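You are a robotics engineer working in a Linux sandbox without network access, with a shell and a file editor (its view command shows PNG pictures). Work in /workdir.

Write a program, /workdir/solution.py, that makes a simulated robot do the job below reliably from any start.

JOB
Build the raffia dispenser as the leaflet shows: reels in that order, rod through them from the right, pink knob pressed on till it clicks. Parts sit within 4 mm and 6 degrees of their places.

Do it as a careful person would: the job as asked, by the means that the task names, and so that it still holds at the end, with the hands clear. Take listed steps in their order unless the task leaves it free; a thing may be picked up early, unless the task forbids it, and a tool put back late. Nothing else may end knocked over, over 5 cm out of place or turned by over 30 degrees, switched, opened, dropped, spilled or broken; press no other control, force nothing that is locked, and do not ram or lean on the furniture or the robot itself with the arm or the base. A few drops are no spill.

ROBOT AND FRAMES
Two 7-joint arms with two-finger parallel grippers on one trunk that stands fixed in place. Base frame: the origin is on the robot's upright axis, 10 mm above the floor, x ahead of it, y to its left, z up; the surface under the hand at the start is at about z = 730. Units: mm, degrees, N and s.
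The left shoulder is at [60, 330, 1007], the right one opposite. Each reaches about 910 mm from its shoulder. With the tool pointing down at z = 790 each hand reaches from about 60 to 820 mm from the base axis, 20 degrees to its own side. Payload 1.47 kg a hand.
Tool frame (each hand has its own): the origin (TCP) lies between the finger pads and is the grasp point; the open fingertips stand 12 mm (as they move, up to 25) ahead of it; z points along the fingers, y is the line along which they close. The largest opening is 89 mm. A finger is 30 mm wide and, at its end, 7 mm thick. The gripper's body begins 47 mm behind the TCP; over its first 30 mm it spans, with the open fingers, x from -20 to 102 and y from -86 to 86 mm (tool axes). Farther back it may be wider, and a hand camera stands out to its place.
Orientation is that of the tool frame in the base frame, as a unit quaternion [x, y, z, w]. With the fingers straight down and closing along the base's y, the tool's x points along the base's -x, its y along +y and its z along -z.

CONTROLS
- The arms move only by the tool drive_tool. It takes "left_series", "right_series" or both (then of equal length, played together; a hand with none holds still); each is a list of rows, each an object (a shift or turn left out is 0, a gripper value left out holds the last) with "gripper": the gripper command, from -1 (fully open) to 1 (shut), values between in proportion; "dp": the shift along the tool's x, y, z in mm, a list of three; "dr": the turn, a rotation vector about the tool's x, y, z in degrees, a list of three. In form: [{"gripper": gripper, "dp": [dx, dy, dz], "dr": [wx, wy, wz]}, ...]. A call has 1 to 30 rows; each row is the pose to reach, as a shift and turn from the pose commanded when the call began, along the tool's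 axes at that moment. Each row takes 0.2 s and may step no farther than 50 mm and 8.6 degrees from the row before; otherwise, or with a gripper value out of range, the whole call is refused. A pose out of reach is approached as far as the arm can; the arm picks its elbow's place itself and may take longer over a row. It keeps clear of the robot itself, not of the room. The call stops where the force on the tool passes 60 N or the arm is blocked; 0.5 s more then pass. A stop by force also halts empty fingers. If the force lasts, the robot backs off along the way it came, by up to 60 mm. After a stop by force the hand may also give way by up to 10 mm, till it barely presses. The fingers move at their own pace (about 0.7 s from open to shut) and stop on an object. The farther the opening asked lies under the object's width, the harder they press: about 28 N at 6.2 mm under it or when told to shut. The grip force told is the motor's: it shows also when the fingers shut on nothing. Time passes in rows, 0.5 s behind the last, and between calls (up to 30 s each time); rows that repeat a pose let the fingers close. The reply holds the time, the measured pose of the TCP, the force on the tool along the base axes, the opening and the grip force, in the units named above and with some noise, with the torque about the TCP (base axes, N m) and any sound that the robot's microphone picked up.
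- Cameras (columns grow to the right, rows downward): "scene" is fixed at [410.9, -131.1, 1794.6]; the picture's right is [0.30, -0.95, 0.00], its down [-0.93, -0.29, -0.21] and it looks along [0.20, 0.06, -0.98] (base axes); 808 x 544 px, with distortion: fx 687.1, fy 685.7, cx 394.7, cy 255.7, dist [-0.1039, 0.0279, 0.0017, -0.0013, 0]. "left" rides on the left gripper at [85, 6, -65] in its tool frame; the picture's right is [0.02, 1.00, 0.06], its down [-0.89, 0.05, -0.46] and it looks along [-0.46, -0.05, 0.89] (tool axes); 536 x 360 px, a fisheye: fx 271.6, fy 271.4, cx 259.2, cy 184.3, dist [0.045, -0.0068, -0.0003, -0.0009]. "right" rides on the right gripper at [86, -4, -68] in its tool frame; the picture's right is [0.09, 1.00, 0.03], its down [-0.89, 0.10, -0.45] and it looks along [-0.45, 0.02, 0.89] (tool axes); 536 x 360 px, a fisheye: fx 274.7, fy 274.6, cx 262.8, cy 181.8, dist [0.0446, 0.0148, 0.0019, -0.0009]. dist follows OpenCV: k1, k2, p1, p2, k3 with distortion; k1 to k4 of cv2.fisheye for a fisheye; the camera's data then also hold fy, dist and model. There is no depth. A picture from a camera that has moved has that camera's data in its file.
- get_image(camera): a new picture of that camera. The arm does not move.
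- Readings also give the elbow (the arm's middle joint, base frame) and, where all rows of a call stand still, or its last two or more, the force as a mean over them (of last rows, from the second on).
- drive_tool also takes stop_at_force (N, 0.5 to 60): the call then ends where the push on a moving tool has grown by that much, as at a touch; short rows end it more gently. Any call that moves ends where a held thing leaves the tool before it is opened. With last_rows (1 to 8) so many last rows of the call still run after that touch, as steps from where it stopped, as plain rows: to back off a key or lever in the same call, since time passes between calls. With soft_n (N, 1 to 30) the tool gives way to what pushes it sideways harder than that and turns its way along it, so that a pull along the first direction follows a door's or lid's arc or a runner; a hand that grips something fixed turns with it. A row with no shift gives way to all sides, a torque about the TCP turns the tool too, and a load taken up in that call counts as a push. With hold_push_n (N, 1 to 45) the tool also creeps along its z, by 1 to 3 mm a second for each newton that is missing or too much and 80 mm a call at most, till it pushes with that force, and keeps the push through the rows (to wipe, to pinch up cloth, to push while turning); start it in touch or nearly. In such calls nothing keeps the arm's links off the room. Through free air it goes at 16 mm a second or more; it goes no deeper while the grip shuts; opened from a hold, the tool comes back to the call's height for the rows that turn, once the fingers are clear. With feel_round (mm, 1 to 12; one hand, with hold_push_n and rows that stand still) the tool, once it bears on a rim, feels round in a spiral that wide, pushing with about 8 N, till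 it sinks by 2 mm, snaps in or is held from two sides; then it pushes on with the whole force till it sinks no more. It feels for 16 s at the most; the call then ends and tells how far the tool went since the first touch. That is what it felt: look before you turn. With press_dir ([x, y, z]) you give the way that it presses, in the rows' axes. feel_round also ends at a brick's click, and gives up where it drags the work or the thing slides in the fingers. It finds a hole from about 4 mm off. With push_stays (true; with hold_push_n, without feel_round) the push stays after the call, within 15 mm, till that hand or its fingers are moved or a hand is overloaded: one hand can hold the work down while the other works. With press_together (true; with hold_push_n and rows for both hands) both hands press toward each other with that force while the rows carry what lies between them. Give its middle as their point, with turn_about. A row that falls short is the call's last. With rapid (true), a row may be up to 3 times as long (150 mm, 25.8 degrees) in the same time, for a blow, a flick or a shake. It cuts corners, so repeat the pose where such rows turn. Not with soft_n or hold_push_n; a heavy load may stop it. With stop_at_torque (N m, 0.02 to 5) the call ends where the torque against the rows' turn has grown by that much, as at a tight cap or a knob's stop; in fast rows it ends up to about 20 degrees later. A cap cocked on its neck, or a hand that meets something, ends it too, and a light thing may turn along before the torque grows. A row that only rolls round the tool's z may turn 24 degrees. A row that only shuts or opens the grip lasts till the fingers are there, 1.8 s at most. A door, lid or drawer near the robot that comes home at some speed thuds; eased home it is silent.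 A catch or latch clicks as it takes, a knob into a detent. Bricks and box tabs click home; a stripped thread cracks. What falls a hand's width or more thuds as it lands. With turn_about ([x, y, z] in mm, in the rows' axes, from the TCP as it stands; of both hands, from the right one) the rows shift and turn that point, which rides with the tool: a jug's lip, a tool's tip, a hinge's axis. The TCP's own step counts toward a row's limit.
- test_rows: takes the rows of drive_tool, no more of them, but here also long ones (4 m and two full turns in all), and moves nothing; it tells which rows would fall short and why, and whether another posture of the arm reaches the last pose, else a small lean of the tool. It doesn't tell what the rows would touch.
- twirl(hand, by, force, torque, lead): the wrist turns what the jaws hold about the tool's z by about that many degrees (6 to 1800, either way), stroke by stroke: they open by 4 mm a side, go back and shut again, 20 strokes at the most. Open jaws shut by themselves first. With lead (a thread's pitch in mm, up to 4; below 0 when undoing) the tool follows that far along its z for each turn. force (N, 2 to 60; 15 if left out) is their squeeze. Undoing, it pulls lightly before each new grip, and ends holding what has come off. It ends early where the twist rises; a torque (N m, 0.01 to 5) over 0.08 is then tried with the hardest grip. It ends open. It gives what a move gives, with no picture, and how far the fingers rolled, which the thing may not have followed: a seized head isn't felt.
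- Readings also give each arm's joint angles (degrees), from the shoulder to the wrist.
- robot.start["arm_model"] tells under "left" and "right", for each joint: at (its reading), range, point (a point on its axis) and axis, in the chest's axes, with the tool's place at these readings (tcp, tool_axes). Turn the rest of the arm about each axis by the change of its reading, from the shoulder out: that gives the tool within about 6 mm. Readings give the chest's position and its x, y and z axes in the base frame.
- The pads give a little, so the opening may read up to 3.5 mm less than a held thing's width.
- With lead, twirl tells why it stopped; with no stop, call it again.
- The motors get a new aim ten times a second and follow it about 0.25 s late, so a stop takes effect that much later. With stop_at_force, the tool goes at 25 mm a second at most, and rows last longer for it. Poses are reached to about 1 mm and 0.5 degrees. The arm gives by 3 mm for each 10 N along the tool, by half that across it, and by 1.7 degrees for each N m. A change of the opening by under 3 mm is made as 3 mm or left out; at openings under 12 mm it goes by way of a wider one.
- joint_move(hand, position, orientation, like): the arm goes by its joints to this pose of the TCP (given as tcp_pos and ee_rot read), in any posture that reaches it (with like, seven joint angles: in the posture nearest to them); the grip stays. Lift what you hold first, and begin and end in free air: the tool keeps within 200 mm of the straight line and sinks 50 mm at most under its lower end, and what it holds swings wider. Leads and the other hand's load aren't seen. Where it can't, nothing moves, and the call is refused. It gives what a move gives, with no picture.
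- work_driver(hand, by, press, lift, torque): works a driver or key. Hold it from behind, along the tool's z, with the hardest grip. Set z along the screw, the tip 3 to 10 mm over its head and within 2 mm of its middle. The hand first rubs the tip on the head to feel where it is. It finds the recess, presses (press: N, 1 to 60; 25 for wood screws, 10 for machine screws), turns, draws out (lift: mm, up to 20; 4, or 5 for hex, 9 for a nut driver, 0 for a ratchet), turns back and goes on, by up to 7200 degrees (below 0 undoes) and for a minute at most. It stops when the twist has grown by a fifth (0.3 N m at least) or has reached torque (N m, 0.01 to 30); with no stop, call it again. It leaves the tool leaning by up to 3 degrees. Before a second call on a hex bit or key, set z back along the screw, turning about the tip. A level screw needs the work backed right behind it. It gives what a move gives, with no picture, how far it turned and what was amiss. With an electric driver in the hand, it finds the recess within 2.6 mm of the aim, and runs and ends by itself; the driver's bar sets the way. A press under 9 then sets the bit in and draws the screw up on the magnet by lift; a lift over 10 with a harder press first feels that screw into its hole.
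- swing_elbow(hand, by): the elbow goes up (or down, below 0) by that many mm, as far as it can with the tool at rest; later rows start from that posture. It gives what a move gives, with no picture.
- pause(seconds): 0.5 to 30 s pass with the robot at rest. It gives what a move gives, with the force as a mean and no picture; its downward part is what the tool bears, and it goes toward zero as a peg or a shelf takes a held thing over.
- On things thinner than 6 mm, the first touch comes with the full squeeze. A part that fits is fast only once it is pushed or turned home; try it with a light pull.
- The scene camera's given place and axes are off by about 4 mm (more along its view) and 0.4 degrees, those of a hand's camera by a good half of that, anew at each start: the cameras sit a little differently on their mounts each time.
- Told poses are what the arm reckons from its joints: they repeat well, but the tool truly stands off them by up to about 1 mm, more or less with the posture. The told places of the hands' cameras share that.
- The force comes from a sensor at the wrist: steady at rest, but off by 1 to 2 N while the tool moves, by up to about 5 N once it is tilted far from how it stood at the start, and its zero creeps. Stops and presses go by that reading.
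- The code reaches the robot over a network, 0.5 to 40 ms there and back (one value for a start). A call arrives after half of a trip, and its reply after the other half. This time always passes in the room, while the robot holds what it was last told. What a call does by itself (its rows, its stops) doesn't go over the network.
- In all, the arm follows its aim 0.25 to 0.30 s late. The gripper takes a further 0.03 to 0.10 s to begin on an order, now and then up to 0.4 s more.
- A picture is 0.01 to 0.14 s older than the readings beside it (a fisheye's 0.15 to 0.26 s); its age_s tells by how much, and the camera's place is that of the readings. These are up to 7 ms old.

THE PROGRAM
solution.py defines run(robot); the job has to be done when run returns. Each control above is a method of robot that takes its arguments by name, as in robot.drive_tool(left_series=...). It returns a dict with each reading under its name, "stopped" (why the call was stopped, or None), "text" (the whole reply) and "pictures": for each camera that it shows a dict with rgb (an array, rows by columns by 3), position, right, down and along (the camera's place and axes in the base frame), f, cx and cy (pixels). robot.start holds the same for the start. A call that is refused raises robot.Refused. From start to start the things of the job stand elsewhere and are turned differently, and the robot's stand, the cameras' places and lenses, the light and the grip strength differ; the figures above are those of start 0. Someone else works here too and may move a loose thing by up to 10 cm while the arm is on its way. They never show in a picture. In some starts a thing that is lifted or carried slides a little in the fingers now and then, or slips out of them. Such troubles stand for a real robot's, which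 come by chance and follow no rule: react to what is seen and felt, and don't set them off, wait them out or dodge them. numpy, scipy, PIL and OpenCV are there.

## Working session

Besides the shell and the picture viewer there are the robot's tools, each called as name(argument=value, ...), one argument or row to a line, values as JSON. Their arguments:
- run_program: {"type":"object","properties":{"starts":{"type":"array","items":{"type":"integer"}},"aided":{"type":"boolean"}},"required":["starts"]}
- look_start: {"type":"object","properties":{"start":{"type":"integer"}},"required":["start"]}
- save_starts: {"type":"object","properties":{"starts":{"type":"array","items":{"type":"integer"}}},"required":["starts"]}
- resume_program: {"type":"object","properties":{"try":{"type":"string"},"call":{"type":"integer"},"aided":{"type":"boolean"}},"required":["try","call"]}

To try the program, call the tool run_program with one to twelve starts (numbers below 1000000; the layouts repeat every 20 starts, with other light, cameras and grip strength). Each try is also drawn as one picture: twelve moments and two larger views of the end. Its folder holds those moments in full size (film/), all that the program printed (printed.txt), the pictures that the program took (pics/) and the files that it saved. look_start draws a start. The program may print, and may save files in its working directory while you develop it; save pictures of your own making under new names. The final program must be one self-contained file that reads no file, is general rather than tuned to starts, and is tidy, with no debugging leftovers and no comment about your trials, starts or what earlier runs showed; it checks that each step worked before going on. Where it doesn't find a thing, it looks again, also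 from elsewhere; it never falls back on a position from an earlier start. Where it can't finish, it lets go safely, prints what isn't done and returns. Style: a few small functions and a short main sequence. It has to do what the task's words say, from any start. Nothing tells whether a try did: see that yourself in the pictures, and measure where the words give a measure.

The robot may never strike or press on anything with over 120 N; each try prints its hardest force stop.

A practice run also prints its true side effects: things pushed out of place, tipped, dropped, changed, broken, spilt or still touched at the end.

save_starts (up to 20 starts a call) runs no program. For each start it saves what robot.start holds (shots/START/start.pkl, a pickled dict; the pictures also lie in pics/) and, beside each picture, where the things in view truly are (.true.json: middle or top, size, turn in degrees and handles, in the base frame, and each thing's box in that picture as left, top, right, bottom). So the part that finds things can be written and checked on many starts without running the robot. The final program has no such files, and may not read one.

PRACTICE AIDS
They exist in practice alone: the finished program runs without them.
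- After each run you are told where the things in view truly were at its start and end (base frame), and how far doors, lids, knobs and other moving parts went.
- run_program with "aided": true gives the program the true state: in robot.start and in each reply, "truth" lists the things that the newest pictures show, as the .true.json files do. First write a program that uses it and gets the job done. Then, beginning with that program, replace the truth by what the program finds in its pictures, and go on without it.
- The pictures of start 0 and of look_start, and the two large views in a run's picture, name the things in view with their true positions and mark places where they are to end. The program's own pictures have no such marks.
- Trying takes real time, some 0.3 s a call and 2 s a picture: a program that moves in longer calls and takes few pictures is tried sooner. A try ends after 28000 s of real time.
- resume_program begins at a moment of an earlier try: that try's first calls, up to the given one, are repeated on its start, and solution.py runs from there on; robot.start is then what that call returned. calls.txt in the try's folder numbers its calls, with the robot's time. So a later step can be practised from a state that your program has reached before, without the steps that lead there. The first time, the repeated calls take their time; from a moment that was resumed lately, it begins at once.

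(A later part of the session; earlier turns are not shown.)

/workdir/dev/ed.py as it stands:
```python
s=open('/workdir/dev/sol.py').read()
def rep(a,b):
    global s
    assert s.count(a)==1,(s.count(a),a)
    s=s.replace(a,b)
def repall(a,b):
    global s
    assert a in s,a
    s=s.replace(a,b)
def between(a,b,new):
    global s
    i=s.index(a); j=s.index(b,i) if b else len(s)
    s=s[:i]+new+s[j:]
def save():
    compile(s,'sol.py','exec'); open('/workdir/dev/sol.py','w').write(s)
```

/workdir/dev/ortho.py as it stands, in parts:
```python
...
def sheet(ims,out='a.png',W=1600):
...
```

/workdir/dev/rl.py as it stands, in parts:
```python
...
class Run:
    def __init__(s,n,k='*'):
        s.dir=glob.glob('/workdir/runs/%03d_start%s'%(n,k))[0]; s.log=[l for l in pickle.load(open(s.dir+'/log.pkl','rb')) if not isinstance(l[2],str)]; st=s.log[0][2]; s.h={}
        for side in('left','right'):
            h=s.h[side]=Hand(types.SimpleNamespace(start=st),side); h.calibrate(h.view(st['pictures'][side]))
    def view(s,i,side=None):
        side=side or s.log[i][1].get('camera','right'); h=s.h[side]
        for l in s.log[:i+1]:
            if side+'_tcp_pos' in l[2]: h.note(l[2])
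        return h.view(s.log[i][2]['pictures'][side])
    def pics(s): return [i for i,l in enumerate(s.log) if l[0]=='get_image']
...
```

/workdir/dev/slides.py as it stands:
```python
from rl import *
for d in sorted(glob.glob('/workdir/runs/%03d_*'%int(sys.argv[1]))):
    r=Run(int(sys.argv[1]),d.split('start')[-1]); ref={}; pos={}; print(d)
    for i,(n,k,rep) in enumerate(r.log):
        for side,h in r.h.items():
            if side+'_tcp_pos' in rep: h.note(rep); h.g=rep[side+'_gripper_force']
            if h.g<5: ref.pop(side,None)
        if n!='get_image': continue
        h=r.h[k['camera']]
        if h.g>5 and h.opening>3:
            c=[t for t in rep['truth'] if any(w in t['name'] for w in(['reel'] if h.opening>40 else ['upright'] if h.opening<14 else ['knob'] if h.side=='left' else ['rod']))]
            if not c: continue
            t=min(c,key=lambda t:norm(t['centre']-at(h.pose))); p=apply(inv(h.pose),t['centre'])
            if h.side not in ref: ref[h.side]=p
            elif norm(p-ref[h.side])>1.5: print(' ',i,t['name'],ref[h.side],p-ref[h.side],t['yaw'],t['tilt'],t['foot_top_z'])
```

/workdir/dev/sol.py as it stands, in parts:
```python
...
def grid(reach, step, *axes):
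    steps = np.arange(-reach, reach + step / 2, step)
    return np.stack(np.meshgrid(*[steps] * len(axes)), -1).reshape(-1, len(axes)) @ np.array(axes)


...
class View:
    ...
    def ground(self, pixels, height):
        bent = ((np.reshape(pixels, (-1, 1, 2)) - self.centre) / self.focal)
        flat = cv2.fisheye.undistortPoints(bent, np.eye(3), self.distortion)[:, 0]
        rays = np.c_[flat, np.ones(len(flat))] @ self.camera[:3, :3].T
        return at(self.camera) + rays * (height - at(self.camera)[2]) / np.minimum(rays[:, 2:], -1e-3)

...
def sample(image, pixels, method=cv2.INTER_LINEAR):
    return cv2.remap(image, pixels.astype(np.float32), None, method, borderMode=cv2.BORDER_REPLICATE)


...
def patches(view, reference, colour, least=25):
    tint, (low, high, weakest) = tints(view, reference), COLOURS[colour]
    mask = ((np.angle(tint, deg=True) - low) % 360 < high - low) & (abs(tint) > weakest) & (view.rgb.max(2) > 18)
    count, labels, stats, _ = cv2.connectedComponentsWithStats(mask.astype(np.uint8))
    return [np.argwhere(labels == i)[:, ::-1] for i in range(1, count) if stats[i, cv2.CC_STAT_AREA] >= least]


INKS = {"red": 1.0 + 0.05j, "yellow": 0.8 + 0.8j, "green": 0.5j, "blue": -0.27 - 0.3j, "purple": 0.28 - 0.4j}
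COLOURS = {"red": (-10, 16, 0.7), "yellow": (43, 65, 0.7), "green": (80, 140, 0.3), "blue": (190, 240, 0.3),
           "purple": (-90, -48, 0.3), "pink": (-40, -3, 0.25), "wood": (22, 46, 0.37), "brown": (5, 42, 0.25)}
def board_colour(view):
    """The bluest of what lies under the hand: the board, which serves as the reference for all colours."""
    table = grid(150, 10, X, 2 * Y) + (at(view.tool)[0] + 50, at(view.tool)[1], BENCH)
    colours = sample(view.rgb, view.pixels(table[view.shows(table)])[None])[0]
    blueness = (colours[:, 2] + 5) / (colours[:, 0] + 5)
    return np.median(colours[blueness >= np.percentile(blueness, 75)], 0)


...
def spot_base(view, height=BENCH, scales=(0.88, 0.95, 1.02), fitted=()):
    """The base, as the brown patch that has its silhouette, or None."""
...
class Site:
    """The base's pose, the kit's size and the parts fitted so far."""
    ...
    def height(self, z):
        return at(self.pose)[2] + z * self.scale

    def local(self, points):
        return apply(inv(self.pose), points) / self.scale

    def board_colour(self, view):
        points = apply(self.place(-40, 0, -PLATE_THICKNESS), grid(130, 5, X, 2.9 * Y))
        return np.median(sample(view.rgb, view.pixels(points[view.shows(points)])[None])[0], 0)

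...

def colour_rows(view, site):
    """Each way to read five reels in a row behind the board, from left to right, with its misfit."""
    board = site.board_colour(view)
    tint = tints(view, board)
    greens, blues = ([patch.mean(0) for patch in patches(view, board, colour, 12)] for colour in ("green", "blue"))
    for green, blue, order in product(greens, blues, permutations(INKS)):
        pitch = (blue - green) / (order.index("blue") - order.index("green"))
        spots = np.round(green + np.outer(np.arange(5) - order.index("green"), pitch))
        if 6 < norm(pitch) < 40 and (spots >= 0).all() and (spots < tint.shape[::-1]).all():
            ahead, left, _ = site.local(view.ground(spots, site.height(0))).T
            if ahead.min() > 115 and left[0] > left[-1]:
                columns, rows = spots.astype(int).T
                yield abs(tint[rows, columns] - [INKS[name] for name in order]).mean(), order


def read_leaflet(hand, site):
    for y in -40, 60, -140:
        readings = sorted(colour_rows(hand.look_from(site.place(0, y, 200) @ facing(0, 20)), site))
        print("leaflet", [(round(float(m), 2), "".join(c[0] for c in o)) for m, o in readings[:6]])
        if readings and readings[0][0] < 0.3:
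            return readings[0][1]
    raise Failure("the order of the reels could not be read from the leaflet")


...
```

run_program(
  starts=[1,3,4,14,5,11,12,7],
  aided=true,
)

```text
start 1: the program ran to its end; ended at 345 s after 255 calls; force stops 0; side effects: none; picture: runs/011_start1/film.png
truly, at the start (base frame, mm): dispenser upright middle [697.0, -1.0, 788.0], turned -180.0 degrees; dispenser upright middle [696.0, 74.0, 788.0], turned -180.0 degrees; red raffia reel middle [528.0, 49.0, 776.0], turned -178.0 degrees; yellow raffia reel middle [529.0, -63.0, 777.0], turned -93.0 degrees; green raffia reel middle [528.0, 167.0, 777.0], turned 97.0 degrees; blue raffia reel middle [528.0, -11.0, 776.0], turned -177.0 degrees; purple raffia reel middle [528.0, 108.0, 776.0], turned -179.0 degrees; dispenser rod middle [529.0, -459.0, 767.0], turned -66.0 degrees; end knob middle [529.0, -127.0, 762.0], turned -93.0 degrees; raffia dispenser project board middle [613.0, -199.0, 751.0], turned -90.0 degrees; dispenser base middle [652.0, -198.0, 765.0], turned -90.0 degrees
truly, at the end (base frame, mm): dispenser upright middle [652.0, -283.0, 788.0], turned -180.0 degrees; dispenser upright middle [651.0, -113.0, 788.0], turned -180.0 degrees; red raffia reel middle [652.0, -138.0, 792.0], turned 0.0 degrees; yellow raffia reel middle [652.0, -169.0, 792.0], turned -180.0 degrees; green raffia reel middle [652.0, -199.0, 792.0], turned -180.0 degrees; blue raffia reel middle [652.0, -229.0, 792.0], turned -180.0 degrees; purple raffia reel middle [652.0, -260.0, 792.0], turned -180.0 degrees; dispenser rod middle [652.0, -202.0, 792.0], turned 0.0 degrees; end knob middle [651.0, -95.0, 792.0], turned -180.0 degrees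; dispenser base middle [652.0, -199.0, 765.0], turned -90.0 degrees; raffia dispenser project board middle [613.0, -198.0, 751.0], turned -90.0 degrees; raffia dispenser leaflet middle [929.0, -260.0, 871.0], turned -95.0 degrees; yellow t-shirt middle [753.0, 358.0, 773.0], its own corners (two of the hem, then the upper outer ends) [[693.0, 333.0, 739.0], [744.0, 380.0, 739.0], [859.0, 347.0, 739.0], [778.0, 319.0, 739.0]], the middle of its top edge [769.0, 336.0, 815.0], 17% lying open

start 3: the program ran to its end; ended at 370 s after 292 calls; force stops 0; side effects: the hand isn't clear of rr rod; picture: runs/011_start3/film.png
truly, at the start (base frame, mm): dispenser upright middle [526.0, 31.0, 785.0], turned -174.0 degrees; dispenser upright middle [518.0, 104.0, 785.0], turned -174.0 degrees; red raffia reel middle [356.0, 62.0, 774.0], turned -132.0 degrees; yellow raffia reel middle [369.0, -54.0, 774.0], turned 110.0 degrees; green raffia reel middle [344.0, 178.0, 774.0], turned -132.0 degrees; blue raffia reel middle [362.0, 4.0, 774.0], turned -132.0 degrees; purple raffia reel middle [350.0, 120.0, 774.0], turned -132.0 degrees; dispenser rod middle [410.0, -434.0, 764.0], turned -33.0 degrees; end knob middle [375.0, -110.0, 759.0], turned -85.0 degrees; dispenser base middle [503.0, -167.0, 763.0], turned -84.0 degrees; raffia dispenser project board middle [464.0, -171.0, 749.0], turned -84.0 degrees; raffia dispenser leaflet middle [755.0, -50.0, 869.0], turned -92.0 degrees; yellow t-shirt middle [545.0, 397.0, 771.0], its own corners (two of the hem, then the upper outer ends) [[488.0, 366.0, 737.0], [533.0, 419.0, 737.0], [651.0, 398.0, 737.0], [573.0, 361.0, 737.0]], the middle of its top edge [563.0, 377.0, 813.0], 17%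 lying open
truly, at the end (base frame, mm): dispenser upright middle [512.0, -248.0, 785.0], turned -174.0 degrees; dispenser upright middle [495.0, -82.0, 785.0], turned -174.0 degrees; red raffia reel middle [498.0, -106.0, 789.0], turned -162.0 degrees; yellow raffia reel middle [501.0, -135.0, 789.0], turned -162.0 degrees; green raffia reel middle [504.0, -166.0, 789.0], turned -162.0 degrees; blue raffia reel middle [507.0, -195.0, 789.0], turned -162.0 degrees; purple raffia reel middle [510.0, -224.0, 789.0], turned -162.0 degrees; dispenser rod middle [504.0, -169.0, 789.0], turned -174.0 degrees; end knob middle [494.0, -64.0, 789.0], turned 162.0 degrees; dispenser base middle [504.0, -165.0, 763.0], turned -84.0 degrees; raffia dispenser project board middle [464.0, -171.0, 749.0], turned -84.0 degrees; raffia dispenser leaflet middle [755.0, -50.0, 869.0], turned -92.0 degrees; yellow t-shirt middle [545.0, 397.0, 771.0], its own corners (two of the hem, then the upper outer ends) [[488.0, 366.0, 737.0], [533.0, 419.0, 737.0], [651.0, 398.0, 737.0], [573.0, 361.0, 737.0]], the middle of its top edge [563.0, 377.0, 813.0], 17% lying open
FAIL the right hand did not get where it should

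start 4: the program ran to its end; ended at 347 s after 267 calls; force stops 0; side effects: the hand isn't clear of rr rod; picture: runs/011_start4/film.png
truly, at the start (base frame, mm): dispenser upright middle [525.0, 116.0, 790.0], turned -176.0 degrees; dispenser upright middle [520.0, 186.0, 790.0], turned -176.0 degrees; red raffia reel middle [363.0, 152.0, 779.0], turned -126.0 degrees; yellow raffia reel middle [371.0, 41.0, 779.0], turned -127.0 degrees; green raffia reel middle [356.0, 264.0, 779.0], turned -125.0 degrees; blue raffia reel middle [367.0, 96.0, 779.0], turned -127.0 degrees; purple raffia reel middle [360.0, 208.0, 779.0], turned -126.0 degrees; dispenser rod middle [396.0, -325.0, 770.0], turned -80.0 degrees; end knob middle [375.0, -13.0, 765.0], turned -86.0 degrees; dispenser base middle [495.0, -72.0, 769.0], turned -86.0 degrees; raffia dispenser project board middle [458.0, -75.0, 755.0], turned -86.0 degrees; yellow t-shirt middle [562.0, 490.0, 778.0], its own corners (two of the hem, then the upper outer ends) [[503.0, 461.0, 744.0], [551.0, 511.0, 744.0], [668.0, 486.0, 744.0], [588.0, 452.0, 744.0]], the middle of its top edge [579.0, 469.0, 820.0], 17% lying open; raffia dispenser leaflet middle [787.0, -136.0, 876.0], turned -74.0 degrees
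truly, at the end (base frame, mm): dispenser upright middle [502.0, -151.0, 790.0], turned -176.0 degrees; dispenser upright middle [491.0, 9.0, 790.0], turned -176.0 degrees; red raffia reel middle [493.0, -14.0, 794.0], turned -170.0 degrees; green raffia reel middle [497.0, -71.0, 794.0], turned -170.0 degrees; blue raffia reel middle [499.0, -100.0, 794.0], turned -170.0 degrees; purple raffia reel middle [500.0, -127.0, 794.0], turned -170.0 degrees; dispenser rod middle [497.0, -75.0, 794.0], turned -176.0 degrees; end knob middle [490.0, 27.0, 794.0], turned -177.0 degrees; dispenser base middle [497.0, -71.0, 769.0], turned -86.0 degrees; raffia dispenser project board middle [459.0, -75.0, 755.0], turned -86.0 degrees; raffia dispenser leaflet middle [787.0, -136.0, 876.0], turned -74.0 degrees; yellow t-shirt middle [562.0, 490.0, 778.0], its own corners (two of the hem, then the upper outer ends) [[503.0, 461.0, 744.0], [551.0, 511.0, 744.0], [668.0, 486.0, 744.0], [588.0, 452.0, 744.0]], the middle of its top edge [579.0, 469.0, 820.0], 17% lying open
FAIL the right hand did not get where it should

start 14: the program ran to its end; ended at 359 s after 276 calls; force stops 0; side effects: none; picture: runs/011_start14/film.png
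truly, at the start (base frame, mm): dispenser upright middle [488.0, 67.0, 791.0], turned 177.0 degrees; dispenser upright middle [491.0, 138.0, 791.0], turned 177.0 degrees; red raffia reel middle [327.0, 122.0, 780.0], turned -178.0 degrees; yellow raffia reel middle [322.0, 7.0, 780.0], turned 24.0 degrees; green raffia reel middle [332.0, 237.0, 780.0], turned -178.0 degrees; blue raffia reel middle [325.0, 64.0, 780.0], turned 89.0 degrees; purple raffia reel middle [330.0, 179.0, 780.0], turned -178.0 degrees; dispenser rod middle [305.0, -369.0, 770.0], turned -23.0 degrees; end knob middle [319.0, -49.0, 766.0], turned -94.0 degrees; dispenser base middle [436.0, -123.0, 769.0], turned -93.0 degrees; raffia dispenser project board middle [398.0, -121.0, 755.0], turned -93.0 degrees; yellow t-shirt middle [564.0, 428.0, 778.0], its own corners (two of the hem, then the upper outer ends) [[503.0, 406.0, 744.0], [555.0, 451.0, 744.0], [669.0, 413.0, 744.0], [586.0, 388.0, 744.0]], the middle of its top edge [578.0, 406.0, 819.0], 17% lying open; raffia dispenser leaflet middle [704.0, -202.0, 875.0], turned -89.0 degrees
truly, at the end (base frame, mm): dispenser upright middle [432.0, -204.0, 791.0], turned 177.0 degrees; dispenser upright middle [440.0, -40.0, 791.0], turned 177.0 degrees; red raffia reel middle [439.0, -63.0, 795.0], turned -176.0 degrees; yellow raffia reel middle [438.0, -92.0, 795.0], turned -164.0 degrees; green raffia reel middle [436.0, -121.0, 795.0], turned -160.0 degrees; blue raffia reel middle [435.0, -152.0, 795.0], turned -3.0 degrees; purple raffia reel middle [434.0, -181.0, 795.0], turned -155.0 degrees; dispenser rod middle [436.0, -126.0, 795.0], turned 177.0 degrees; end knob middle [440.0, -22.0, 795.0], turned -3.0 degrees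; dispenser base middle [436.0, -122.0, 769.0], turned -93.0 degrees; raffia dispenser project board middle [398.0, -121.0, 755.0], turned -93.0 degrees; raffia dispenser leaflet middle [704.0, -202.0, 875.0], turned -89.0 degrees; yellow t-shirt middle [564.0, 428.0, 778.0], its own corners (two of the hem, then the upper outer ends) [[503.0, 406.0, 744.0], [555.0, 451.0, 744.0], [669.0, 413.0, 744.0], [586.0, 388.0, 744.0]], the middle of its top edge [578.0, 406.0, 819.0], 17% lying open

start 5: the program ran to its end; ended at 30 s after 22 calls; force stops 0; side effects: none; picture: runs/011_start5/film.png
truly, at the start (base frame, mm): dispenser upright middle [646.0, 21.0, 790.0], turned -176.0 degrees; dispenser upright middle [641.0, 94.0, 790.0], turned -176.0 degrees; red raffia reel middle [476.0, 59.0, 778.0], turned -167.0 degrees; yellow raffia reel middle [484.0, -59.0, 778.0], turned -167.0 degrees; green raffia reel middle [468.0, 176.0, 778.0], turned -167.0 degrees; blue raffia reel middle [480.0, 0.0, 778.0], turned -167.0 degrees; purple raffia reel middle [472.0, 118.0, 778.0], turned -167.0 degrees; dispenser rod middle [509.0, -444.0, 768.0], turned -80.0 degrees; end knob middle [487.0, -115.0, 764.0], turned -86.0 degrees; raffia dispenser project board middle [575.0, -181.0, 753.0], turned -86.0 degrees; dispenser base middle [614.0, -178.0, 767.0], turned -86.0 degrees; yellow t-shirt middle [680.0, 384.0, 775.0], its own corners (two of the hem, then the upper outer ends) [[621.0, 355.0, 741.0], [669.0, 406.0, 741.0], [786.0, 380.0, 741.0], [706.0, 346.0, 741.0]], the middle of its top edge [697.0, 363.0, 817.0], 17% lying open
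truly, at the end (base frame, mm): dispenser upright middle [646.0, 21.0, 790.0], turned -176.0 degrees; dispenser upright middle [641.0, 94.0, 790.0], turned -176.0 degrees; red raffia reel middle [476.0, 59.0, 778.0], turned -167.0 degrees; yellow raffia reel middle [484.0, -59.0, 778.0], turned -167.0 degrees; green raffia reel middle [468.0, 176.0, 778.0], turned -167.0 degrees; blue raffia reel middle [480.0, 0.0, 778.0], turned -167.0 degrees; purple raffia reel middle [472.0, 118.0, 778.0], turned -167.0 degrees; dispenser rod middle [509.0, -444.0, 768.0], turned -80.0 degrees; end knob middle [487.0, -115.0, 764.0], turned -86.0 degrees; dispenser base middle [614.0, -178.0, 767.0], turned -86.0 degrees; raffia dispenser project board middle [575.0, -181.0, 753.0], turned -86.0 degrees; raffia dispenser leaflet middle [901.0, -98.0, 873.0], turned -73.0 degrees
FAIL the order of the reels could not be read from the leaflet

start 11: the program ran to its end; ended at 343 s after 272 calls; force stops 0; side effects: the hand isn't clear of rr knob; picture: runs/011_start11/film.png
truly, at the start (base frame, mm): dispenser upright middle [528.0, -99.0, 781.0], turned 174.0 degrees; dispenser upright middle [535.0, -26.0, 781.0], turned 174.0 degrees; red raffia reel middle [369.0, -33.0, 770.0], turned -178.0 degrees; yellow raffia reel middle [357.0, -149.0, 770.0], turned -178.0 degrees; green raffia reel middle [381.0, 82.0, 770.0], turned -178.0 degrees; blue raffia reel middle [363.0, -91.0, 770.0], turned -178.0 degrees; purple raffia reel middle [375.0, 25.0, 770.0], turned -178.0 degrees; dispenser rod middle [316.0, -527.0, 760.0], turned -91.0 degrees; end knob middle [351.0, -205.0, 755.0], turned -96.0 degrees; yellow t-shirt middle [624.0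, 256.0, 767.0], its own corners (two of the hem, then the upper outer ends) [[562.0, 237.0, 733.0], [617.0, 279.0, 733.0], [728.0, 234.0, 733.0], [644.0, 214.0, 733.0]], the middle of its top edge [638.0, 232.0, 809.0], 17% lying open; dispenser base middle [464.0, -287.0, 758.0], turned -96.0 degrees; raffia dispenser leaflet middle [738.0, -405.0, 864.0], turned -101.0 degrees; raffia dispenser project board middle [425.0, -283.0, 744.0], turned -96.0 degrees
truly, at the end (base frame, mm): dispenser upright middle [455.0, -369.0, 781.0], turned 174.0 degrees; dispenser upright middle [472.0, -203.0, 781.0], turned 174.0 degrees; red raffia reel middle [470.0, -227.0, 785.0], turned 174.0 degrees; yellow raffia reel middle [467.0, -257.0, 785.0], turned 174.0 degrees; green raffia reel middle [464.0, -286.0, 785.0], turned 174.0 degrees; blue raffia reel middle [461.0, -315.0, 785.0], turned -6.0 degrees; purple raffia reel middle [458.0, -346.0, 785.0], turned -6.0 degrees; dispenser rod middle [463.0, -291.0, 785.0], turned -6.0 degrees; end knob middle [474.0, -185.0, 785.0], turned -6.0 degrees; dispenser base middle [464.0, -286.0, 758.0], turned -96.0 degrees; raffia dispenser project board middle [425.0, -283.0, 744.0], turned -96.0 degrees; raffia dispenser leaflet middle [738.0, -405.0, 864.0], turned -101.0 degrees; yellow t-shirt middle [624.0, 256.0, 767.0], its own corners (two of the hem, then the upper outer ends) [[562.0, 237.0, 733.0], [617.0, 279.0, 733.0], [728.0, 234.0, 733.0], [644.0, 214.0, 733.0]], the middle of its top edge [638.0, 232.0, 809.0], 17% lying open
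FAIL the right hand did not get where it should

start 12: the program ran to its end; ended at 378 s after 296 calls; force stops 0; side effects: the hand isn't clear of rr knob; picture: runs/011_start12/film.png
truly, at the start (base frame, mm): dispenser upright middle [690.0, 22.0, 797.0], turned -177.0 degrees; dispenser upright middle [686.0, 95.0, 797.0], turned -177.0 degrees; red raffia reel middle [523.0, 62.0, 786.0], turned -174.0 degrees; yellow raffia reel middle [529.0, -54.0, 786.0], turned -175.0 degrees; green raffia reel middle [517.0, 175.0, 786.0], turned 85.0 degrees; blue raffia reel middle [526.0, 4.0, 786.0], turned -175.0 degrees; purple raffia reel middle [520.0, 120.0, 786.0], turned -171.0 degrees; dispenser rod middle [549.0, -435.0, 776.0], turned -35.0 degrees; end knob middle [532.0, -110.0, 771.0], turned -90.0 degrees; raffia dispenser project board middle [618.0, -176.0, 761.0], turned -87.0 degrees; dispenser base middle [657.0, -174.0, 775.0], turned -87.0 degrees
truly, at the end (base frame, mm): dispenser upright middle [661.0, -256.0, 797.0], turned -177.0 degrees; dispenser upright middle [653.0, -90.0, 797.0], turned -177.0 degrees; red raffia reel middle [654.0, -114.0, 801.0], turned -170.0 degrees; yellow raffia reel middle [656.0, -143.0, 801.0], turned -173.0 degrees; green raffia reel middle [657.0, -173.0, 801.0], turned -170.0 degrees; blue raffia reel middle [659.0, -203.0, 801.0], turned -170.0 degrees; purple raffia reel middle [660.0, -232.0, 801.0], turned -170.0 degrees; dispenser rod middle [657.0, -177.0, 801.0], turned 3.0 degrees; end knob middle [653.0, -71.0, 801.0], turned 3.0 degrees; dispenser base middle [657.0, -173.0, 775.0], turned -87.0 degrees; raffia dispenser project board middle [618.0, -176.0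, 761.0], turned -87.0 degrees; raffia dispenser leaflet middle [939.0, -199.0, 881.0], turned -103.0 degrees; yellow t-shirt middle [730.0, 387.0, 783.0], its own corners (two of the hem, then the upper outer ends) [[671.0, 359.0, 749.0], [719.0, 409.0, 749.0], [836.0, 382.0, 749.0], [756.0, 349.0, 749.0]], the middle of its top edge [747.0, 366.0, 825.0], 17% lying open
FAIL the right hand did not get where it should

start 7: the program ran to its end; ended at 292 s after 214 calls; force stops 0; side effects: rr yellow is still touched; rr red is still touched; picture: runs/011_start7/film.png
truly, at the start (base frame, mm): dispenser upright middle [566.0, -27.0, 783.0], turned -180.0 degrees; dispenser upright middle [565.0, 45.0, 783.0], turned -180.0 degrees; red raffia reel middle [401.0, 20.0, 772.0], turned -35.0 degrees; yellow raffia reel middle [401.0, -96.0, 772.0], turned -36.0 degrees; green raffia reel middle [400.0, 136.0, 772.0], turned -33.0 degrees; blue raffia reel middle [401.0, -38.0, 772.0], turned -35.0 degrees; purple raffia reel middle [401.0, 78.0, 772.0], turned -34.0 degrees; dispenser rod middle [403.0, -476.0, 763.0], turned -45.0 degrees; end knob middle [402.0, -152.0, 758.0], turned -81.0 degrees; dispenser base middle [523.0, -221.0, 761.0], turned -90.0 degrees; raffia dispenser project board middle [484.0, -221.0, 747.0], turned -90.0 degrees; yellow t-shirt middle [623.0, 336.0, 770.0], its own corners (two of the hem, then the upper outer ends) [[563.0, 311.0, 736.0], [613.0, 358.0, 736.0], [729.0, 325.0, 736.0], [648.0, 296.0, 736.0]], the middle of its top edge [639.0, 314.0, 811.0], 17% lying open
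truly, at the end (base frame, mm): dispenser upright middle [524.0, -305.0, 783.0], turned -180.0 degrees; dispenser upright middle [523.0, -138.0, 783.0], turned -180.0 degrees; red raffia reel middle [523.0, -161.0, 788.0], turned -180.0 degrees; yellow raffia reel middle [523.0, -192.0, 788.0], turned -180.0 degrees; green raffia reel middle [523.0, -220.0, 788.0], turned -180.0 degrees; blue raffia reel middle [524.0, -250.0, 788.0], turned -180.0 degrees; purple raffia reel middle [524.0, -280.0, 788.0], turned -180.0 degrees; dispenser rod middle [523.0, -226.0, 788.0], turned -180.0 degrees; end knob middle [402.0, -152.0, 758.0], turned -15.0 degrees; dispenser base middle [523.0, -221.0, 761.0], turned -90.0 degrees; raffia dispenser project board middle [484.0, -221.0, 747.0], turned -90.0 degrees; raffia dispenser leaflet middle [805.0, -221.0, 867.0], turned -90.0 degrees
FAIL the left hand did not get where it should
```

```bash
cd /workdir/runs; for s in 3 4 11 12 7; do echo == $s; grep -v "^press" 011_start$s/out.txt | tail -4 | cut -c1-330; done; grep leaflet 011_start*/out.txt | cut -c1-200; cd ../dev; python slides.py 11
```

```text
== 3
  #289 drive t368.0 l [489.4,-36.8,806.5] F[2.6,6.8,4.2] o0.0 g22.0 j[66,33,-28,105,19,47,124] r [515.7,-290.6,804.6] F[2.4,-7.4,1.8] o0.0 g22.0 j[-2,13,7,131,-3,36,-88] 
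  #290 drive t368.7 l [487.0,-37.0,804.2] F[-0.6,2.7,2.4] o0.0 g21.5 j[66,32,-28,105,20,47,124] r [514.6,-290.9,804.6] F[1.2,-3.0,0.8] o0.0 g21.8 j[-2,13,7,131,-3,36,-89] 
  #291 drive t369.5 l [488.8,-36.3,803.7] F[-0.7,1.1,0.2] o0.0 g21.5 j[65,33,-28,105,20,48,124] r [514.2,-290.4,803.5] F[0.3,-1.5,0.8] o0.0 g22.8 j[-2,13,7,131,-3,36,-89] 
  #292 drive t370.2 r [515.0,-300.1,803.0] F[0.3,0.1,-0.2] o0.0 g22.4 j[-3,13,7,131,-3,36,-90] 
== 4
  #264 drive t345.1 l [487.6,54.0,810.2] F[-0.6,6.2,-0.1] o0.0 g21.6 j[55,22,-23,118,12,42,118] r [505.4,-191.4,810.2] F[0.9,-6.3,0.4] o0.0 g21.4 j[-15,16,33,128,-14,39,-66] 
  #265 drive t345.8 l [488.2,53.6,810.8] F[-0.3,2.9,-0.4] o0.0 g21.7 j[55,22,-23,118,12,42,118] r [505.4,-191.9,811.4] F[0.6,-3.1,0.2] o0.0 g21.9 j[-15,16,33,128,-14,39,-66] 
  #266 drive t346.6 l [488.1,53.8,810.6] F[-0.4,1.3,-0.2] o0.0 g21.9 j[55,22,-23,119,13,42,118] r [505.3,-191.8,810.6] F[0.4,-1.5,0.3] o0.0 g21.5 j[-15,16,33,128,-14,39,-67] 
  #267 drive t347.3 r [505.6,-201.3,811.3] F[0.3,-0.1,0.2] o0.0 g22.4 j[-16,15,33,129,-13,39,-68] 
== 11
  #269 drive t340.7 l [473.9,-158.5,800.0] F[3.6,6.6,4.6] o0.0 g15.3 j[74,49,-34,81,29,58,119] r [450.3,-411.3,799.8] F[-0.3,-8.3,1.5] o0.0 g15.4 j[-97,66,90,137,-74,74,-46] 
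  #270 drive t341.4 l [471.2,-157.6,797.9] F[1.6,3.7,1.8] o0.0 g14.6 j[74,49,-34,82,29,58,119] r [449.9,-410.9,800.2] F[0.3,-3.7,0.5] o0.0 g14.4 j[-97,67,90,137,-74,73,-46] 
  #271 drive t342.2 l [472.2,-157.9,797.9] F[-0.4,2.4,0.6] o0.0 g14.8 j[74,49,-34,81,29,58,118] r [449.8,-411.1,799.9] F[0.5,-2.1,1.0] o0.0 g15.2 j[-97,67,90,137,-74,73,-46] 
  #272 drive t343.1 r [448.1,-420.3,800.0] F[0.0,0.5,0.0] o0.0 g17.0 j[-98,67,90,137,-73,73,-48] 
== 12
  #293 drive t375.1 l [647.5,-42.9,814.5] F[0.2,3.1,0.5] o0.0 g21.7 j[64,60,-49,71,41,59,108] r [663.0,-298.2,817.1] F[0.9,-3.8,2.2] o0.0 g22.1 j[-28,43,40,92,-31,57,-71] 
  #294 drive t375.8 l [648.2,-42.5,814.7] F[0.0,1.6,0.0] o0.0 g22.0 j[63,60,-49,71,41,59,108] r [662.9,-298.1,815.8] F[0.4,-2.7,1.7] o0.0 g21.9 j[-28,43,40,92,-31,57,-71] 
  #295 drive t376.6 l [648.8,-41.3,815.7] F[0.1,0.4,-0.2] o0.0 g21.7 j[63,60,-49,71,41,59,108] r [662.8,-297.8,815.6] F[0.0,-1.5,1.0] o0.0 g21.4 j[-28,43,40,92,-31,57,-71] 
  #296 drive t377.5 r [663.2,-307.9,816.3] F[0.1,-0.4,0.4] o0.0 g22.2 j[-29,43,40,92,-31,57,-72] 
== 7
  #211 drive t289.8 l [570.4,-131.0,848.5] F[-0.2,0.2,-0.7] o46.0 g0.1 j[45,53,-5,58,5,70,-51] 
  #213 pic left
close knob [41.06 57.18 -0.27] [ 0.    0.   -1.67] 0.7
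  #214 drive t292.3 l [563.3,-174.1,830.4] F[-0.1,1.8,6.9] o46.7 g0.7 j[47,63,-4,43,4,74,-48] 
011_start1/out.txt:leaflet [(0.08, 'rygbp'), (0.09, 'rygbp'), (0.17, 'ygbpr'), (0.18, 'prygb'), (0.18, 'ygbpr'), (0.21, 'prygb')]
011_start11/out.txt:leaflet [(0.1, 'rygbp'), (0.11, 'rygbp'), (0.19, 'prygb'), (0.2, 'ygbpr'), (0.2, 'ygbpr'), (0.22, 'prygb')]
011_start12/out.txt:leaflet [(0.15, 'rygbp'), (0.19, 'rygbp'), (0.2, 'prygb'), (0.24, 'ygbpr'), (0.26, 'prygb'), (0.28, 'ygbpr')]
011_start14/out.txt:leaflet [(0.12, 'rygbp'), (0.13, 'rygbp'), (0.21, 'ygbpr'), (0.22, 'ygbpr'), (0.25, 'prygb'), (0.25, 'prygb')]
011_start3/out.txt:leaflet [(0.17, 'rygbp'), (0.22, 'ygbpr'), (0.26, 'prygb'), (0.32, 'yrgpb'), (0.33, 'rpygb'), (0.34, 'pgyrb')]
011_start4/out.txt:leaflet [(0.24, 'rygbp'), (0.26, 'rygbp'), (0.28, 'prygb'), (0.32, 'prygb'), (0.34, 'ygbpr'), (0.35, 'ygbpr')]
011_start5/out.txt:leaflet []
011_start5/out.txt:leaflet []
011_start5/out.txt:leaflet []
011_start7/out.txt:leaflet [(0.14, 'rygbp'), (0.16, 'rygbp'), (0.21, 'prygb'), (0.22, 'prygb'), (0.24, 'ygbpr'), (0.26, 'ygbpr')]
/workdir/runs/011_start1
  176 purple raffia reel [ 0.69  0.78 10.8 ] [-0.09 -0.31  2.3 ] -1.0 90 [842.0, 895.0]
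  228 end knob [-10.21  -0.11  20.04] [ 0.9   0.84 -1.02] -153.0 86 [841.0, 867.0]
/workdir/runs/011_start11
  128 green raffia reel [ 1.71  0.62 10.6 ] [-1.03 -0.92  0.7 ] 22.0 90 [837.0, 890.0]
  227 end knob [-9.3  -1.28 19.43] [ 1.86  2.49 -0.69] 75.0 90 [836.0, 857.0]
/workdir/runs/011_start12
  37 dispenser upright [ 4.35 -0.07 34.25] [ 0.85 -0.48  2.27] -177.0 1 [807.0, 881.0]
  235 end knob [-8.17  0.49 19.52] [-1.49 -0.46  0.4 ] -179.0 90 [850.0, 874.0]
/workdir/runs/011_start14
/workdir/runs/011_start3
  218 dispenser rod [100.37   1.07  14.1 ] [ 1.   -0.8  -1.43] 9.0 90 [779.0, 801.0]
/workdir/runs/011_start4
  153 blue raffia reel [ 1.61 -0.41 11.7 ] [-1.05  0.55 -1.1 ] -174.0 90 [849.0, 899.0]
/workdir/runs/011_start5
/workdir/runs/011_start7
```

```bash
cd /workdir/runs; sed -n '/^head/,$p' 011_start3/out.txt | sed 's/ j\[[^]]*\]//g' | grep -v "^  #.* l .* r .*[0-9] $" | cut -c1-260
```

```text
head -0.3503740401190522
  #247 drive t331.7 l [490.2,-33.3,810.6] F[0.0,0.5,-0.3] o21.1 g28.0 
  #248 drive t334.2 l [493.0,-54.1,810.5] F[-0.3,1.0,-0.3] o21.1 g28.1 stopped in row 9 (left hand): the force on the tool changed by as much as was asked; the commanded pose now lies on the row's line, as far along as the tool got
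  #249 drive t335.4 l [492.8,-56.4,811.3] F[-0.3,1.1,-0.7] o21.1 g28.2 stopped in row 2 (left hand): the force on the tool changed by as much as was asked; the commanded pose now lies on the row's line, as far along as the tool got
insert knob [0. 0. 0.] 0.9
press [-2.74  3.05] [ 0.5 -3.2  0. ] [-0.8  0.4 -0.4]
press [-4.26  4.54] [ 0.1 -1.4  0. ] [ 0.1  2.1 -0.4]
press [-5.58  5.54] [-0.2 -0.5  0.1] [ 0.3  3.1 -0.3]
press [-7.14  6.65] [0.2 0.  0.3] [ 0.   3.6 -0.5]
press [-9.2   9.07] [0.3 0.  0.4] [ 0.2  3.4 -0.5]
press [-10.13   9.17] [0.2 0.1 0.2] [ 0.4  3.5 -0.3]
press [-6.05  5.52] [ 0.  -0.1  0.1] [-1.4  3.3  0.6]
press [-3.46  2.69] [ 0.  -0.5 -0.1] [-1.1  3.1  0.5]
press [-1.23  1.2 ] [-0.6  0.  -0.1] [-0.6  3.7  0.5]
  #259 drive t342.9 l [492.3,-52.8,811.8] F[0.0,0.3,-0.3] o36.0 g0.1 
  #260 drive t344.1 l [489.2,-26.6,811.9] F[-0.2,0.4,-0.2] o36.0 g0.0 
  #261 drive t344.8 l [489.7,-26.7,806.0] F[0.1,0.2,-0.5] o0.0 g21.3 
  #262 drive t345.6 l [489.5,-26.8,805.9] F[0.0,0.0,-0.4] o0.0 g21.1 
  #263 drive t347.7 l [490.7,-37.0,806.0] F[-0.1,1.0,-0.2] o0.0 g21.4 stopped in row 8 (left hand): the force on the tool changed by as much as was asked; the commanded pose now lies on the row's line, as far along as the tool got
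  #264 drive t348.9 l [490.4,-38.4,806.0] F[-0.2,1.0,-0.4] o0.0 g22.0 stopped in row 3 (left hand): the force on the tool changed by as much as was asked; the commanded pose now lies on the row's line, as far along as the tool got
  #265 drive t350.3 l [491.5,-39.9,806.2] F[-0.2,1.3,-0.2] o0.0 g22.2 stopped in row 3 (left hand): the force on the tool changed by as much as was asked; the commanded pose now lies on the row's line, as far along as the tool got
pusher 0.8038372079723264
press [-3.45  3.32] [ 0.7 -4.3 -0.2] [-0.4  0.2  0.1]
press [-5.35  4.42] [ 0.4 -2.2  0. ] [-0.2  2.1  0. ]
press [-7.55  5.75] [ 0.3 -1.3 -0.2] [-0.1  3.   0.1]
press [-8.36  6.37] [ 0.1 -1.   0. ] [0.  3.3 0.1]
press [-10.36   7.68] [ 0.  -0.2  0.6] [-0.2  3.9  0.1]
press [-12.19   9.51] [-0.4 -0.1  0.2] [-0.1  3.9  0.1]
press [-12.94   9.62] [-0.1 -0.2 -0.3] [-0.1  4.   0.2]
press [-14.85  12.01] [ 0.1 -0.1  0.1] [0.  4.  0.1]
press [-16.28  14.19] [ 0.1 -0.1 -0.1] [0.1 3.9 0.1]
press [-18.17  15.41] [-0.1  0.   0.4] [0.2 3.9 0.1]
press [-20.27  17.59] [0.  0.1 0.1] [0.2 3.9 0.1]
press [-20.29  18.12] [0.1 0.1 0.1] [0.3 3.9 0.2]
press [-22.67  20.6 ] [ 0.3  0.  -0.1] [0.5 3.5 0.2]
press [-23.62  20.78] [ 0.2 -0.2 -0.1] [0.5 3.3 0.2]
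press [-25.4   21.65] [-0.4 -0.3  0.4] [0.7 3.4 0. ]
press [-27.31  23.95] [0.  0.  0.2] [0.7 3.5 0.1]
press [-28.84  24.96] [-0.2 -0.3  0.1] [0.8 3.2 0. ]
press [-30.56  26.01] [ 0.1 -0.3  0.2] [ 0.7  3.1 -0.1]
  #284 drive t364.3 l [491.9,-36.8,806.9] F[-2.5,26.1,9.3] o0.0 g22.1 r [516.0,-290.4,805.6] F[3.3,-31.1,1.6] o0.0 g22.4 heard: snap
press [-31.27  26.22] [0.5 0.5 0.6] [0.4 3.1 0.7]
press [-26.68  22.41] [0.6 0.4 0.2] [0.3 3.1 0.6]
press [-22.47  18.28] [0.7 0.5 0.2] [0.1 3.3 0.7]
press [-16.77  13.44] [0.4 0.7 0.3] [-1.3  3.4  0.3]
press [-12.56  10.14] [0.3 0.5 0.3] [-1.8  3.4  0.2]
press [-7.61  6.5 ] [ 0.2  0.3 -0.4] [-2.1  3.1  0.3]
press [-3.11  2.75] [-0.9  0.  -0.4] [-4.5  2.9 -2. ]
press [-1.52  1.17] [-1.3  0.5 -1.5] [-2.7  3.6 -2.5]
  #292 drive t370.2 r [515.0,-300.1,803.0] F[0.3,0.1,-0.2] o0.0 g22.4 
```

```bash
cd /workdir/dev; cat > pp.py <<'E'
from rl import *
a=sys.argv[1].split('.'); r=Run(int(a[0]),*a[1:]); k=float(sys.argv[2]); ims=[]
for i in map(int,sys.argv[3:]):
    i=min(r.pics(),key=lambda j:abs(j-i))
    im=list(r.log[i][2]['pictures'].values())[0]['rgb']
    im=cv2.resize((255*(np.array(im)/255.)**.75).astype(np.uint8),None,fx=k,fy=k,interpolation=cv2.INTER_CUBIC); cv2.putText(im,str(i),(3,14),0,.5,(255,255,0)); ims.append(im)
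sheet(ims,W=1620)
E
python pp.py 11.5 1.5 16 19
```

```text
(no output)
```

View /workdir/dev/a.png

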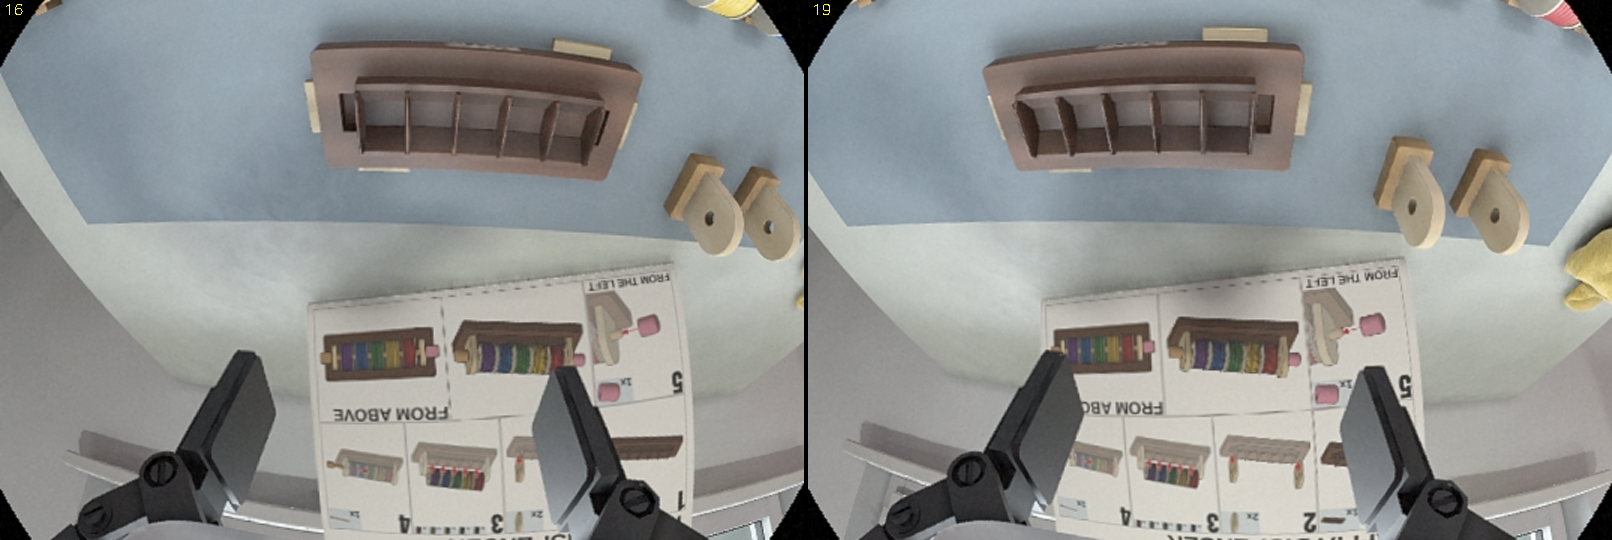

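```bash
cd /workdir/dev; cat > e.py <<'E'
from ed import *
between("def colour_rows","def read_leaflet",'''def paper_colour(view, pixel):
    around = sample(view.rgb, (pixel + grid(36, 2, (1, 0), (0, 1)))[None])[0]
    return np.median(around[around.sum(1) >= np.percentile(around.sum(1), 70)], 0)


def colour_rows(view, site):
    """Each way to read five reels in a row behind the board, from left to right, with its misfit."""
    smooth = cv2.GaussianBlur(view.rgb, (0, 0), 1)
    for green in (patch.mean(0) for patch in patches(view, site.board_colour(view), "green", 12)):
        paper = paper_colour(view, green)
        for blue, order in product([patch.mean(0) for patch in patches(view, paper, "blue", 12)], permutations(INKS)):
            pitch = (blue - green) / (order.index("blue") - order.index("green"))
            spots = green + np.outer(np.arange(5) - order.index("green"), pitch)
            if 6 < norm(pitch) < 40:
                ahead, left, _ = site.local(view.ground(spots, site.height(0))).T
                if ahead.min() > 115 and left[0] > left[-1]:
                    inks = np.log((sample(smooth, spots[None])[0] + 5) / (paper + 5))
                    yield norm(inks - [INKS[name] for name in order], axis=1).mean(), order, inks


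''')
between('INKS = ','COLOURS = ','''INKS = {"red": (-0.6, -1.6, -1.5), "yellow": (-0.6, -0.9, -1.6), "green": (-1.5, -1.0, -1.5),
        "blue": (-1.6, -1.3, -0.9), "purple": (-1.3, -1.6, -1.0)}
''')
save()
E
python e.py; cat > t5.py <<'E'
from rl import *
import re,os
A=[]
for d in sorted(glob.glob('/workdir/runs/01[0-9]_*')):
    n,k=int(d.split('/')[-1][:3]),d.split('start')[-1]; r=Run(n,k)
    if len(r.pics())<5: continue
    v=r.view(r.pics()[4]); f=spot_base(r.view(r.pics()[1])); site=Site(f.pose,f.scale)
    R=sorted(colour_rows(v,site),key=lambda x:x[0])
    print(n,k,[(round(float(m[0]),2),''.join(c[0] for c in m[1])) for m in R[:5]])
    A+=[m[2] for m in R if m[1]==tuple(INKS)][:2]
print(np.mean(A,0),np.std(A,0)); A=np.array(A); print(np.std(A-A.mean((1,2),keepdims=True),0))
E
python t5.py
```

```text
10 0 [(0.17, 'rygbp'), (0.32, 'ygbpr'), (0.38, 'yrgbp'), (0.39, 'pygbr'), (0.4, 'ygbrp')]
10 1 [(0.24, 'rygbp'), (0.42, 'ygbpr'), (0.43, 'prygb'), (0.46, 'pygbr'), (0.47, 'yrgbp')]
10 10 [(0.36, 'rygbp'), (0.38, 'prygb'), (0.39, 'rpygb'), (0.39, 'ygbrp'), (0.4, 'ygbpr')]
10 14 [(0.3, 'rygbp'), (0.47, 'ygbpr'), (0.48, 'yrgbp'), (0.5, 'pygbr'), (0.51, 'rgbpy')]
10 4 [(0.31, 'rygbp'), (0.48, 'yrgbp'), (0.49, 'pygbr'), (0.49, 'ygbpr'), (0.53, 'rgbpy')]
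11 1 [(0.18, 'rygbp'), (0.18, 'rygbp'), (0.34, 'ygbpr'), (0.35, 'ygbpr'), (0.38, 'yrgbp')]
11 11 [(0.17, 'rygbp'), (0.24, 'rygbp'), (0.31, 'ygbpr'), (0.35, 'rgbpy'), (0.38, 'yrgbp')]
11 12 [(0.19, 'rygbp'), (0.29, 'ygbpr'), (0.33, 'rygbp'), (0.34, 'rgbpy'), (0.34, 'prygb')]
11 14 [(0.19, 'rygbp'), (0.25, 'rygbp'), (0.32, 'ygbpr'), (0.35, 'ygbpr'), (0.36, 'rgbpy')]
11 3 [(0.26, 'rygbp'), (0.29, 'rygbp'), (0.34, 'ygbpr'), (0.39, 'rgbpy'), (0.4, 'yrgbp')]
11 4 [(0.18, 'rygbp'), (0.32, 'ygbpr'), (0.35, 'yrgbp'), (0.36, 'rygbp'), (0.38, 'rgbpy')]
11 5 [(0.28, 'rygbp'), (0.31, 'rygbp'), (0.43, 'yrgbp'), (0.44, 'ygbpr'), (0.46, 'yrgbp')]
11 7 [(0.18, 'rygbp'), (0.25, 'rygbp'), (0.36, 'ygbpr'), (0.38, 'prygb'), (0.42, 'rgbpy')]
[[-0.72 -1.39 -1.46]
 [-0.59 -0.76 -1.5 ]
 [-1.39 -1.03 -1.37]
 [-1.49 -1.28 -0.9 ]
 [-1.13 -1.4  -0.96]] [[0.2  0.11 0.12]
 [0.13 0.13 0.15]
 [0.09 0.08 0.08]
 [0.14 0.13 0.13]
 [0.11 0.14 0.12]]
[[0.19 0.11 0.12]
 [0.11 0.11 0.11]
 [0.03 0.03 0.03]
 [0.09 0.09 0.1 ]
 [0.09 0.11 0.11]]
```

```bash
cd /workdir/dev; cat > e.py <<'E'
from ed import *
between("def colour_rows","def read_leaflet",'''def colour_rows(view, site):
    """For each green patch behind the board, the best way to read it as one of five reels in a row, with its misfit."""
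    smooth = cv2.GaussianBlur(view.rgb, (0, 0), 1)
    for green in (patch.mean(0) for patch in patches(view, site.board_colour(view), "green", 12)):
        if site.local(view.ground(green, site.height(0)))[0, 0] > 125:
            pitches = grid(12, 0.5, (1, 0), (0, 0.5)) + (18, 0)
            spots = green - pitches[:, None] * np.arange(-4, 5)[:, None]
            inks = np.log((sample(smooth, spots) + 5) / (paper_colour(view, green) + 5))
            for order in permutations(INKS):
                first = 4 - order.index("green")
                misfits = norm(inks[:, first:first + 5] - [INKS[name] for name in order], axis=2)
                best = norm(misfits, axis=1).argmin()
                yield norm(misfits, axis=1).min(), order, inks[best, first:first + 5]


''')
between('INKS = ','COLOURS = ','''INKS = {"red": (-0.7, -1.45, -1.5), "yellow": (-0.55, -0.75, -1.55), "green": (-1.4, -1.0, -1.4),
        "blue": (-1.5, -1.3, -0.9), "purple": (-1.15, -1.45, -0.95)}
''')
save()
E
python e.py; python t5.py
```

```text
10 0 [(0.11, 'rygbp'), (0.55, 'rygpb'), (0.66, 'prygb'), (0.66, 'ygbpr'), (0.7, 'rpygb')]
10 1 [(0.25, 'rygbp'), (0.43, 'ygbpr'), (0.55, 'prygb'), (0.59, 'rygpb'), (0.67, 'rpygb')]
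10 10 [(0.5, 'rygbp'), (0.59, 'prygb'), (0.61, 'rygpb'), (0.63, 'rpygb'), (0.66, 'yrgpb')]
10 14 [(0.26, 'rygbp'), (0.44, 'ygbpr'), (0.59, 'rygpb'), (0.61, 'prygb'), (0.69, 'pygbr')]
10 4 [(0.3, 'rygbp'), (0.49, 'ygbpr'), (0.56, 'rygpb'), (0.6, 'prygb'), (0.69, 'ygpbr')]
11 1 [(0.07, 'rygbp'), (0.14, 'rygbp'), (0.38, 'ygbpr'), (0.45, 'ygbpr'), (0.51, 'prygb')]
11 11 [(0.12, 'rygbp'), (0.4, 'rygbp'), (0.46, 'ygbpr'), (0.53, 'rygpb'), (0.56, 'ygbpr')]
11 12 [(0.3, 'rygbp'), (0.35, 'rygbp'), (0.4, 'ygbpr'), (0.53, 'prygb'), (0.6, 'rpygb')]
11 14 [(0.1, 'rygbp'), (0.54, 'rygpb'), (0.55, 'ygbpr'), (0.56, 'rygbp'), (0.66, 'gbpyr')]
11 3 [(0.32, 'rygbp'), (0.37, 'rygbp'), (0.55, 'ygbpr'), (0.58, 'prygb'), (0.59, 'rygpb')]
11 4 [(0.15, 'rygbp'), (0.42, 'rygbp'), (0.54, 'rygpb'), (0.55, 'ygbpr'), (0.58, 'ygbpr')]
11 5 [(0.34, 'rygbp'), (0.35, 'rygbp'), (0.5, 'prygb'), (0.5, 'ygbpr'), (0.58, 'prygb')]
11 7 [(0.21, 'rygbp'), (0.23, 'rygbp'), (0.42, 'ygbpr'), (0.52, 'prygb'), (0.55, 'ygbpr')]
[[-0.76 -1.39 -1.46]
 [-0.61 -0.77 -1.47]
 [-1.4  -1.03 -1.37]
 [-1.45 -1.25 -0.9 ]
 [-1.15 -1.36 -1.01]] [[0.12 0.09 0.09]
 [0.1  0.09 0.15]
 [0.09 0.08 0.08]
 [0.18 0.16 0.11]
 [0.04 0.1  0.07]]
[[0.12 0.1  0.09]
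 [0.09 0.08 0.12]
 [0.06 0.05 0.05]
 [0.15 0.12 0.08]
 [0.04 0.09 0.07]]
```

```bash
cd /workdir/dev; cat > t6.py <<'E'
from rl import *
ims=[]
for n,k in (10,10),(11,12),(11,3),(10,4),(10,14),(11,14):
    r=Run(n,k); v=r.view(r.pics()[4]); ims.append(v.rgb.astype(np.uint8))
sheet(ims,W=1620)
E
python t6.py
```

```text
(no output)
```

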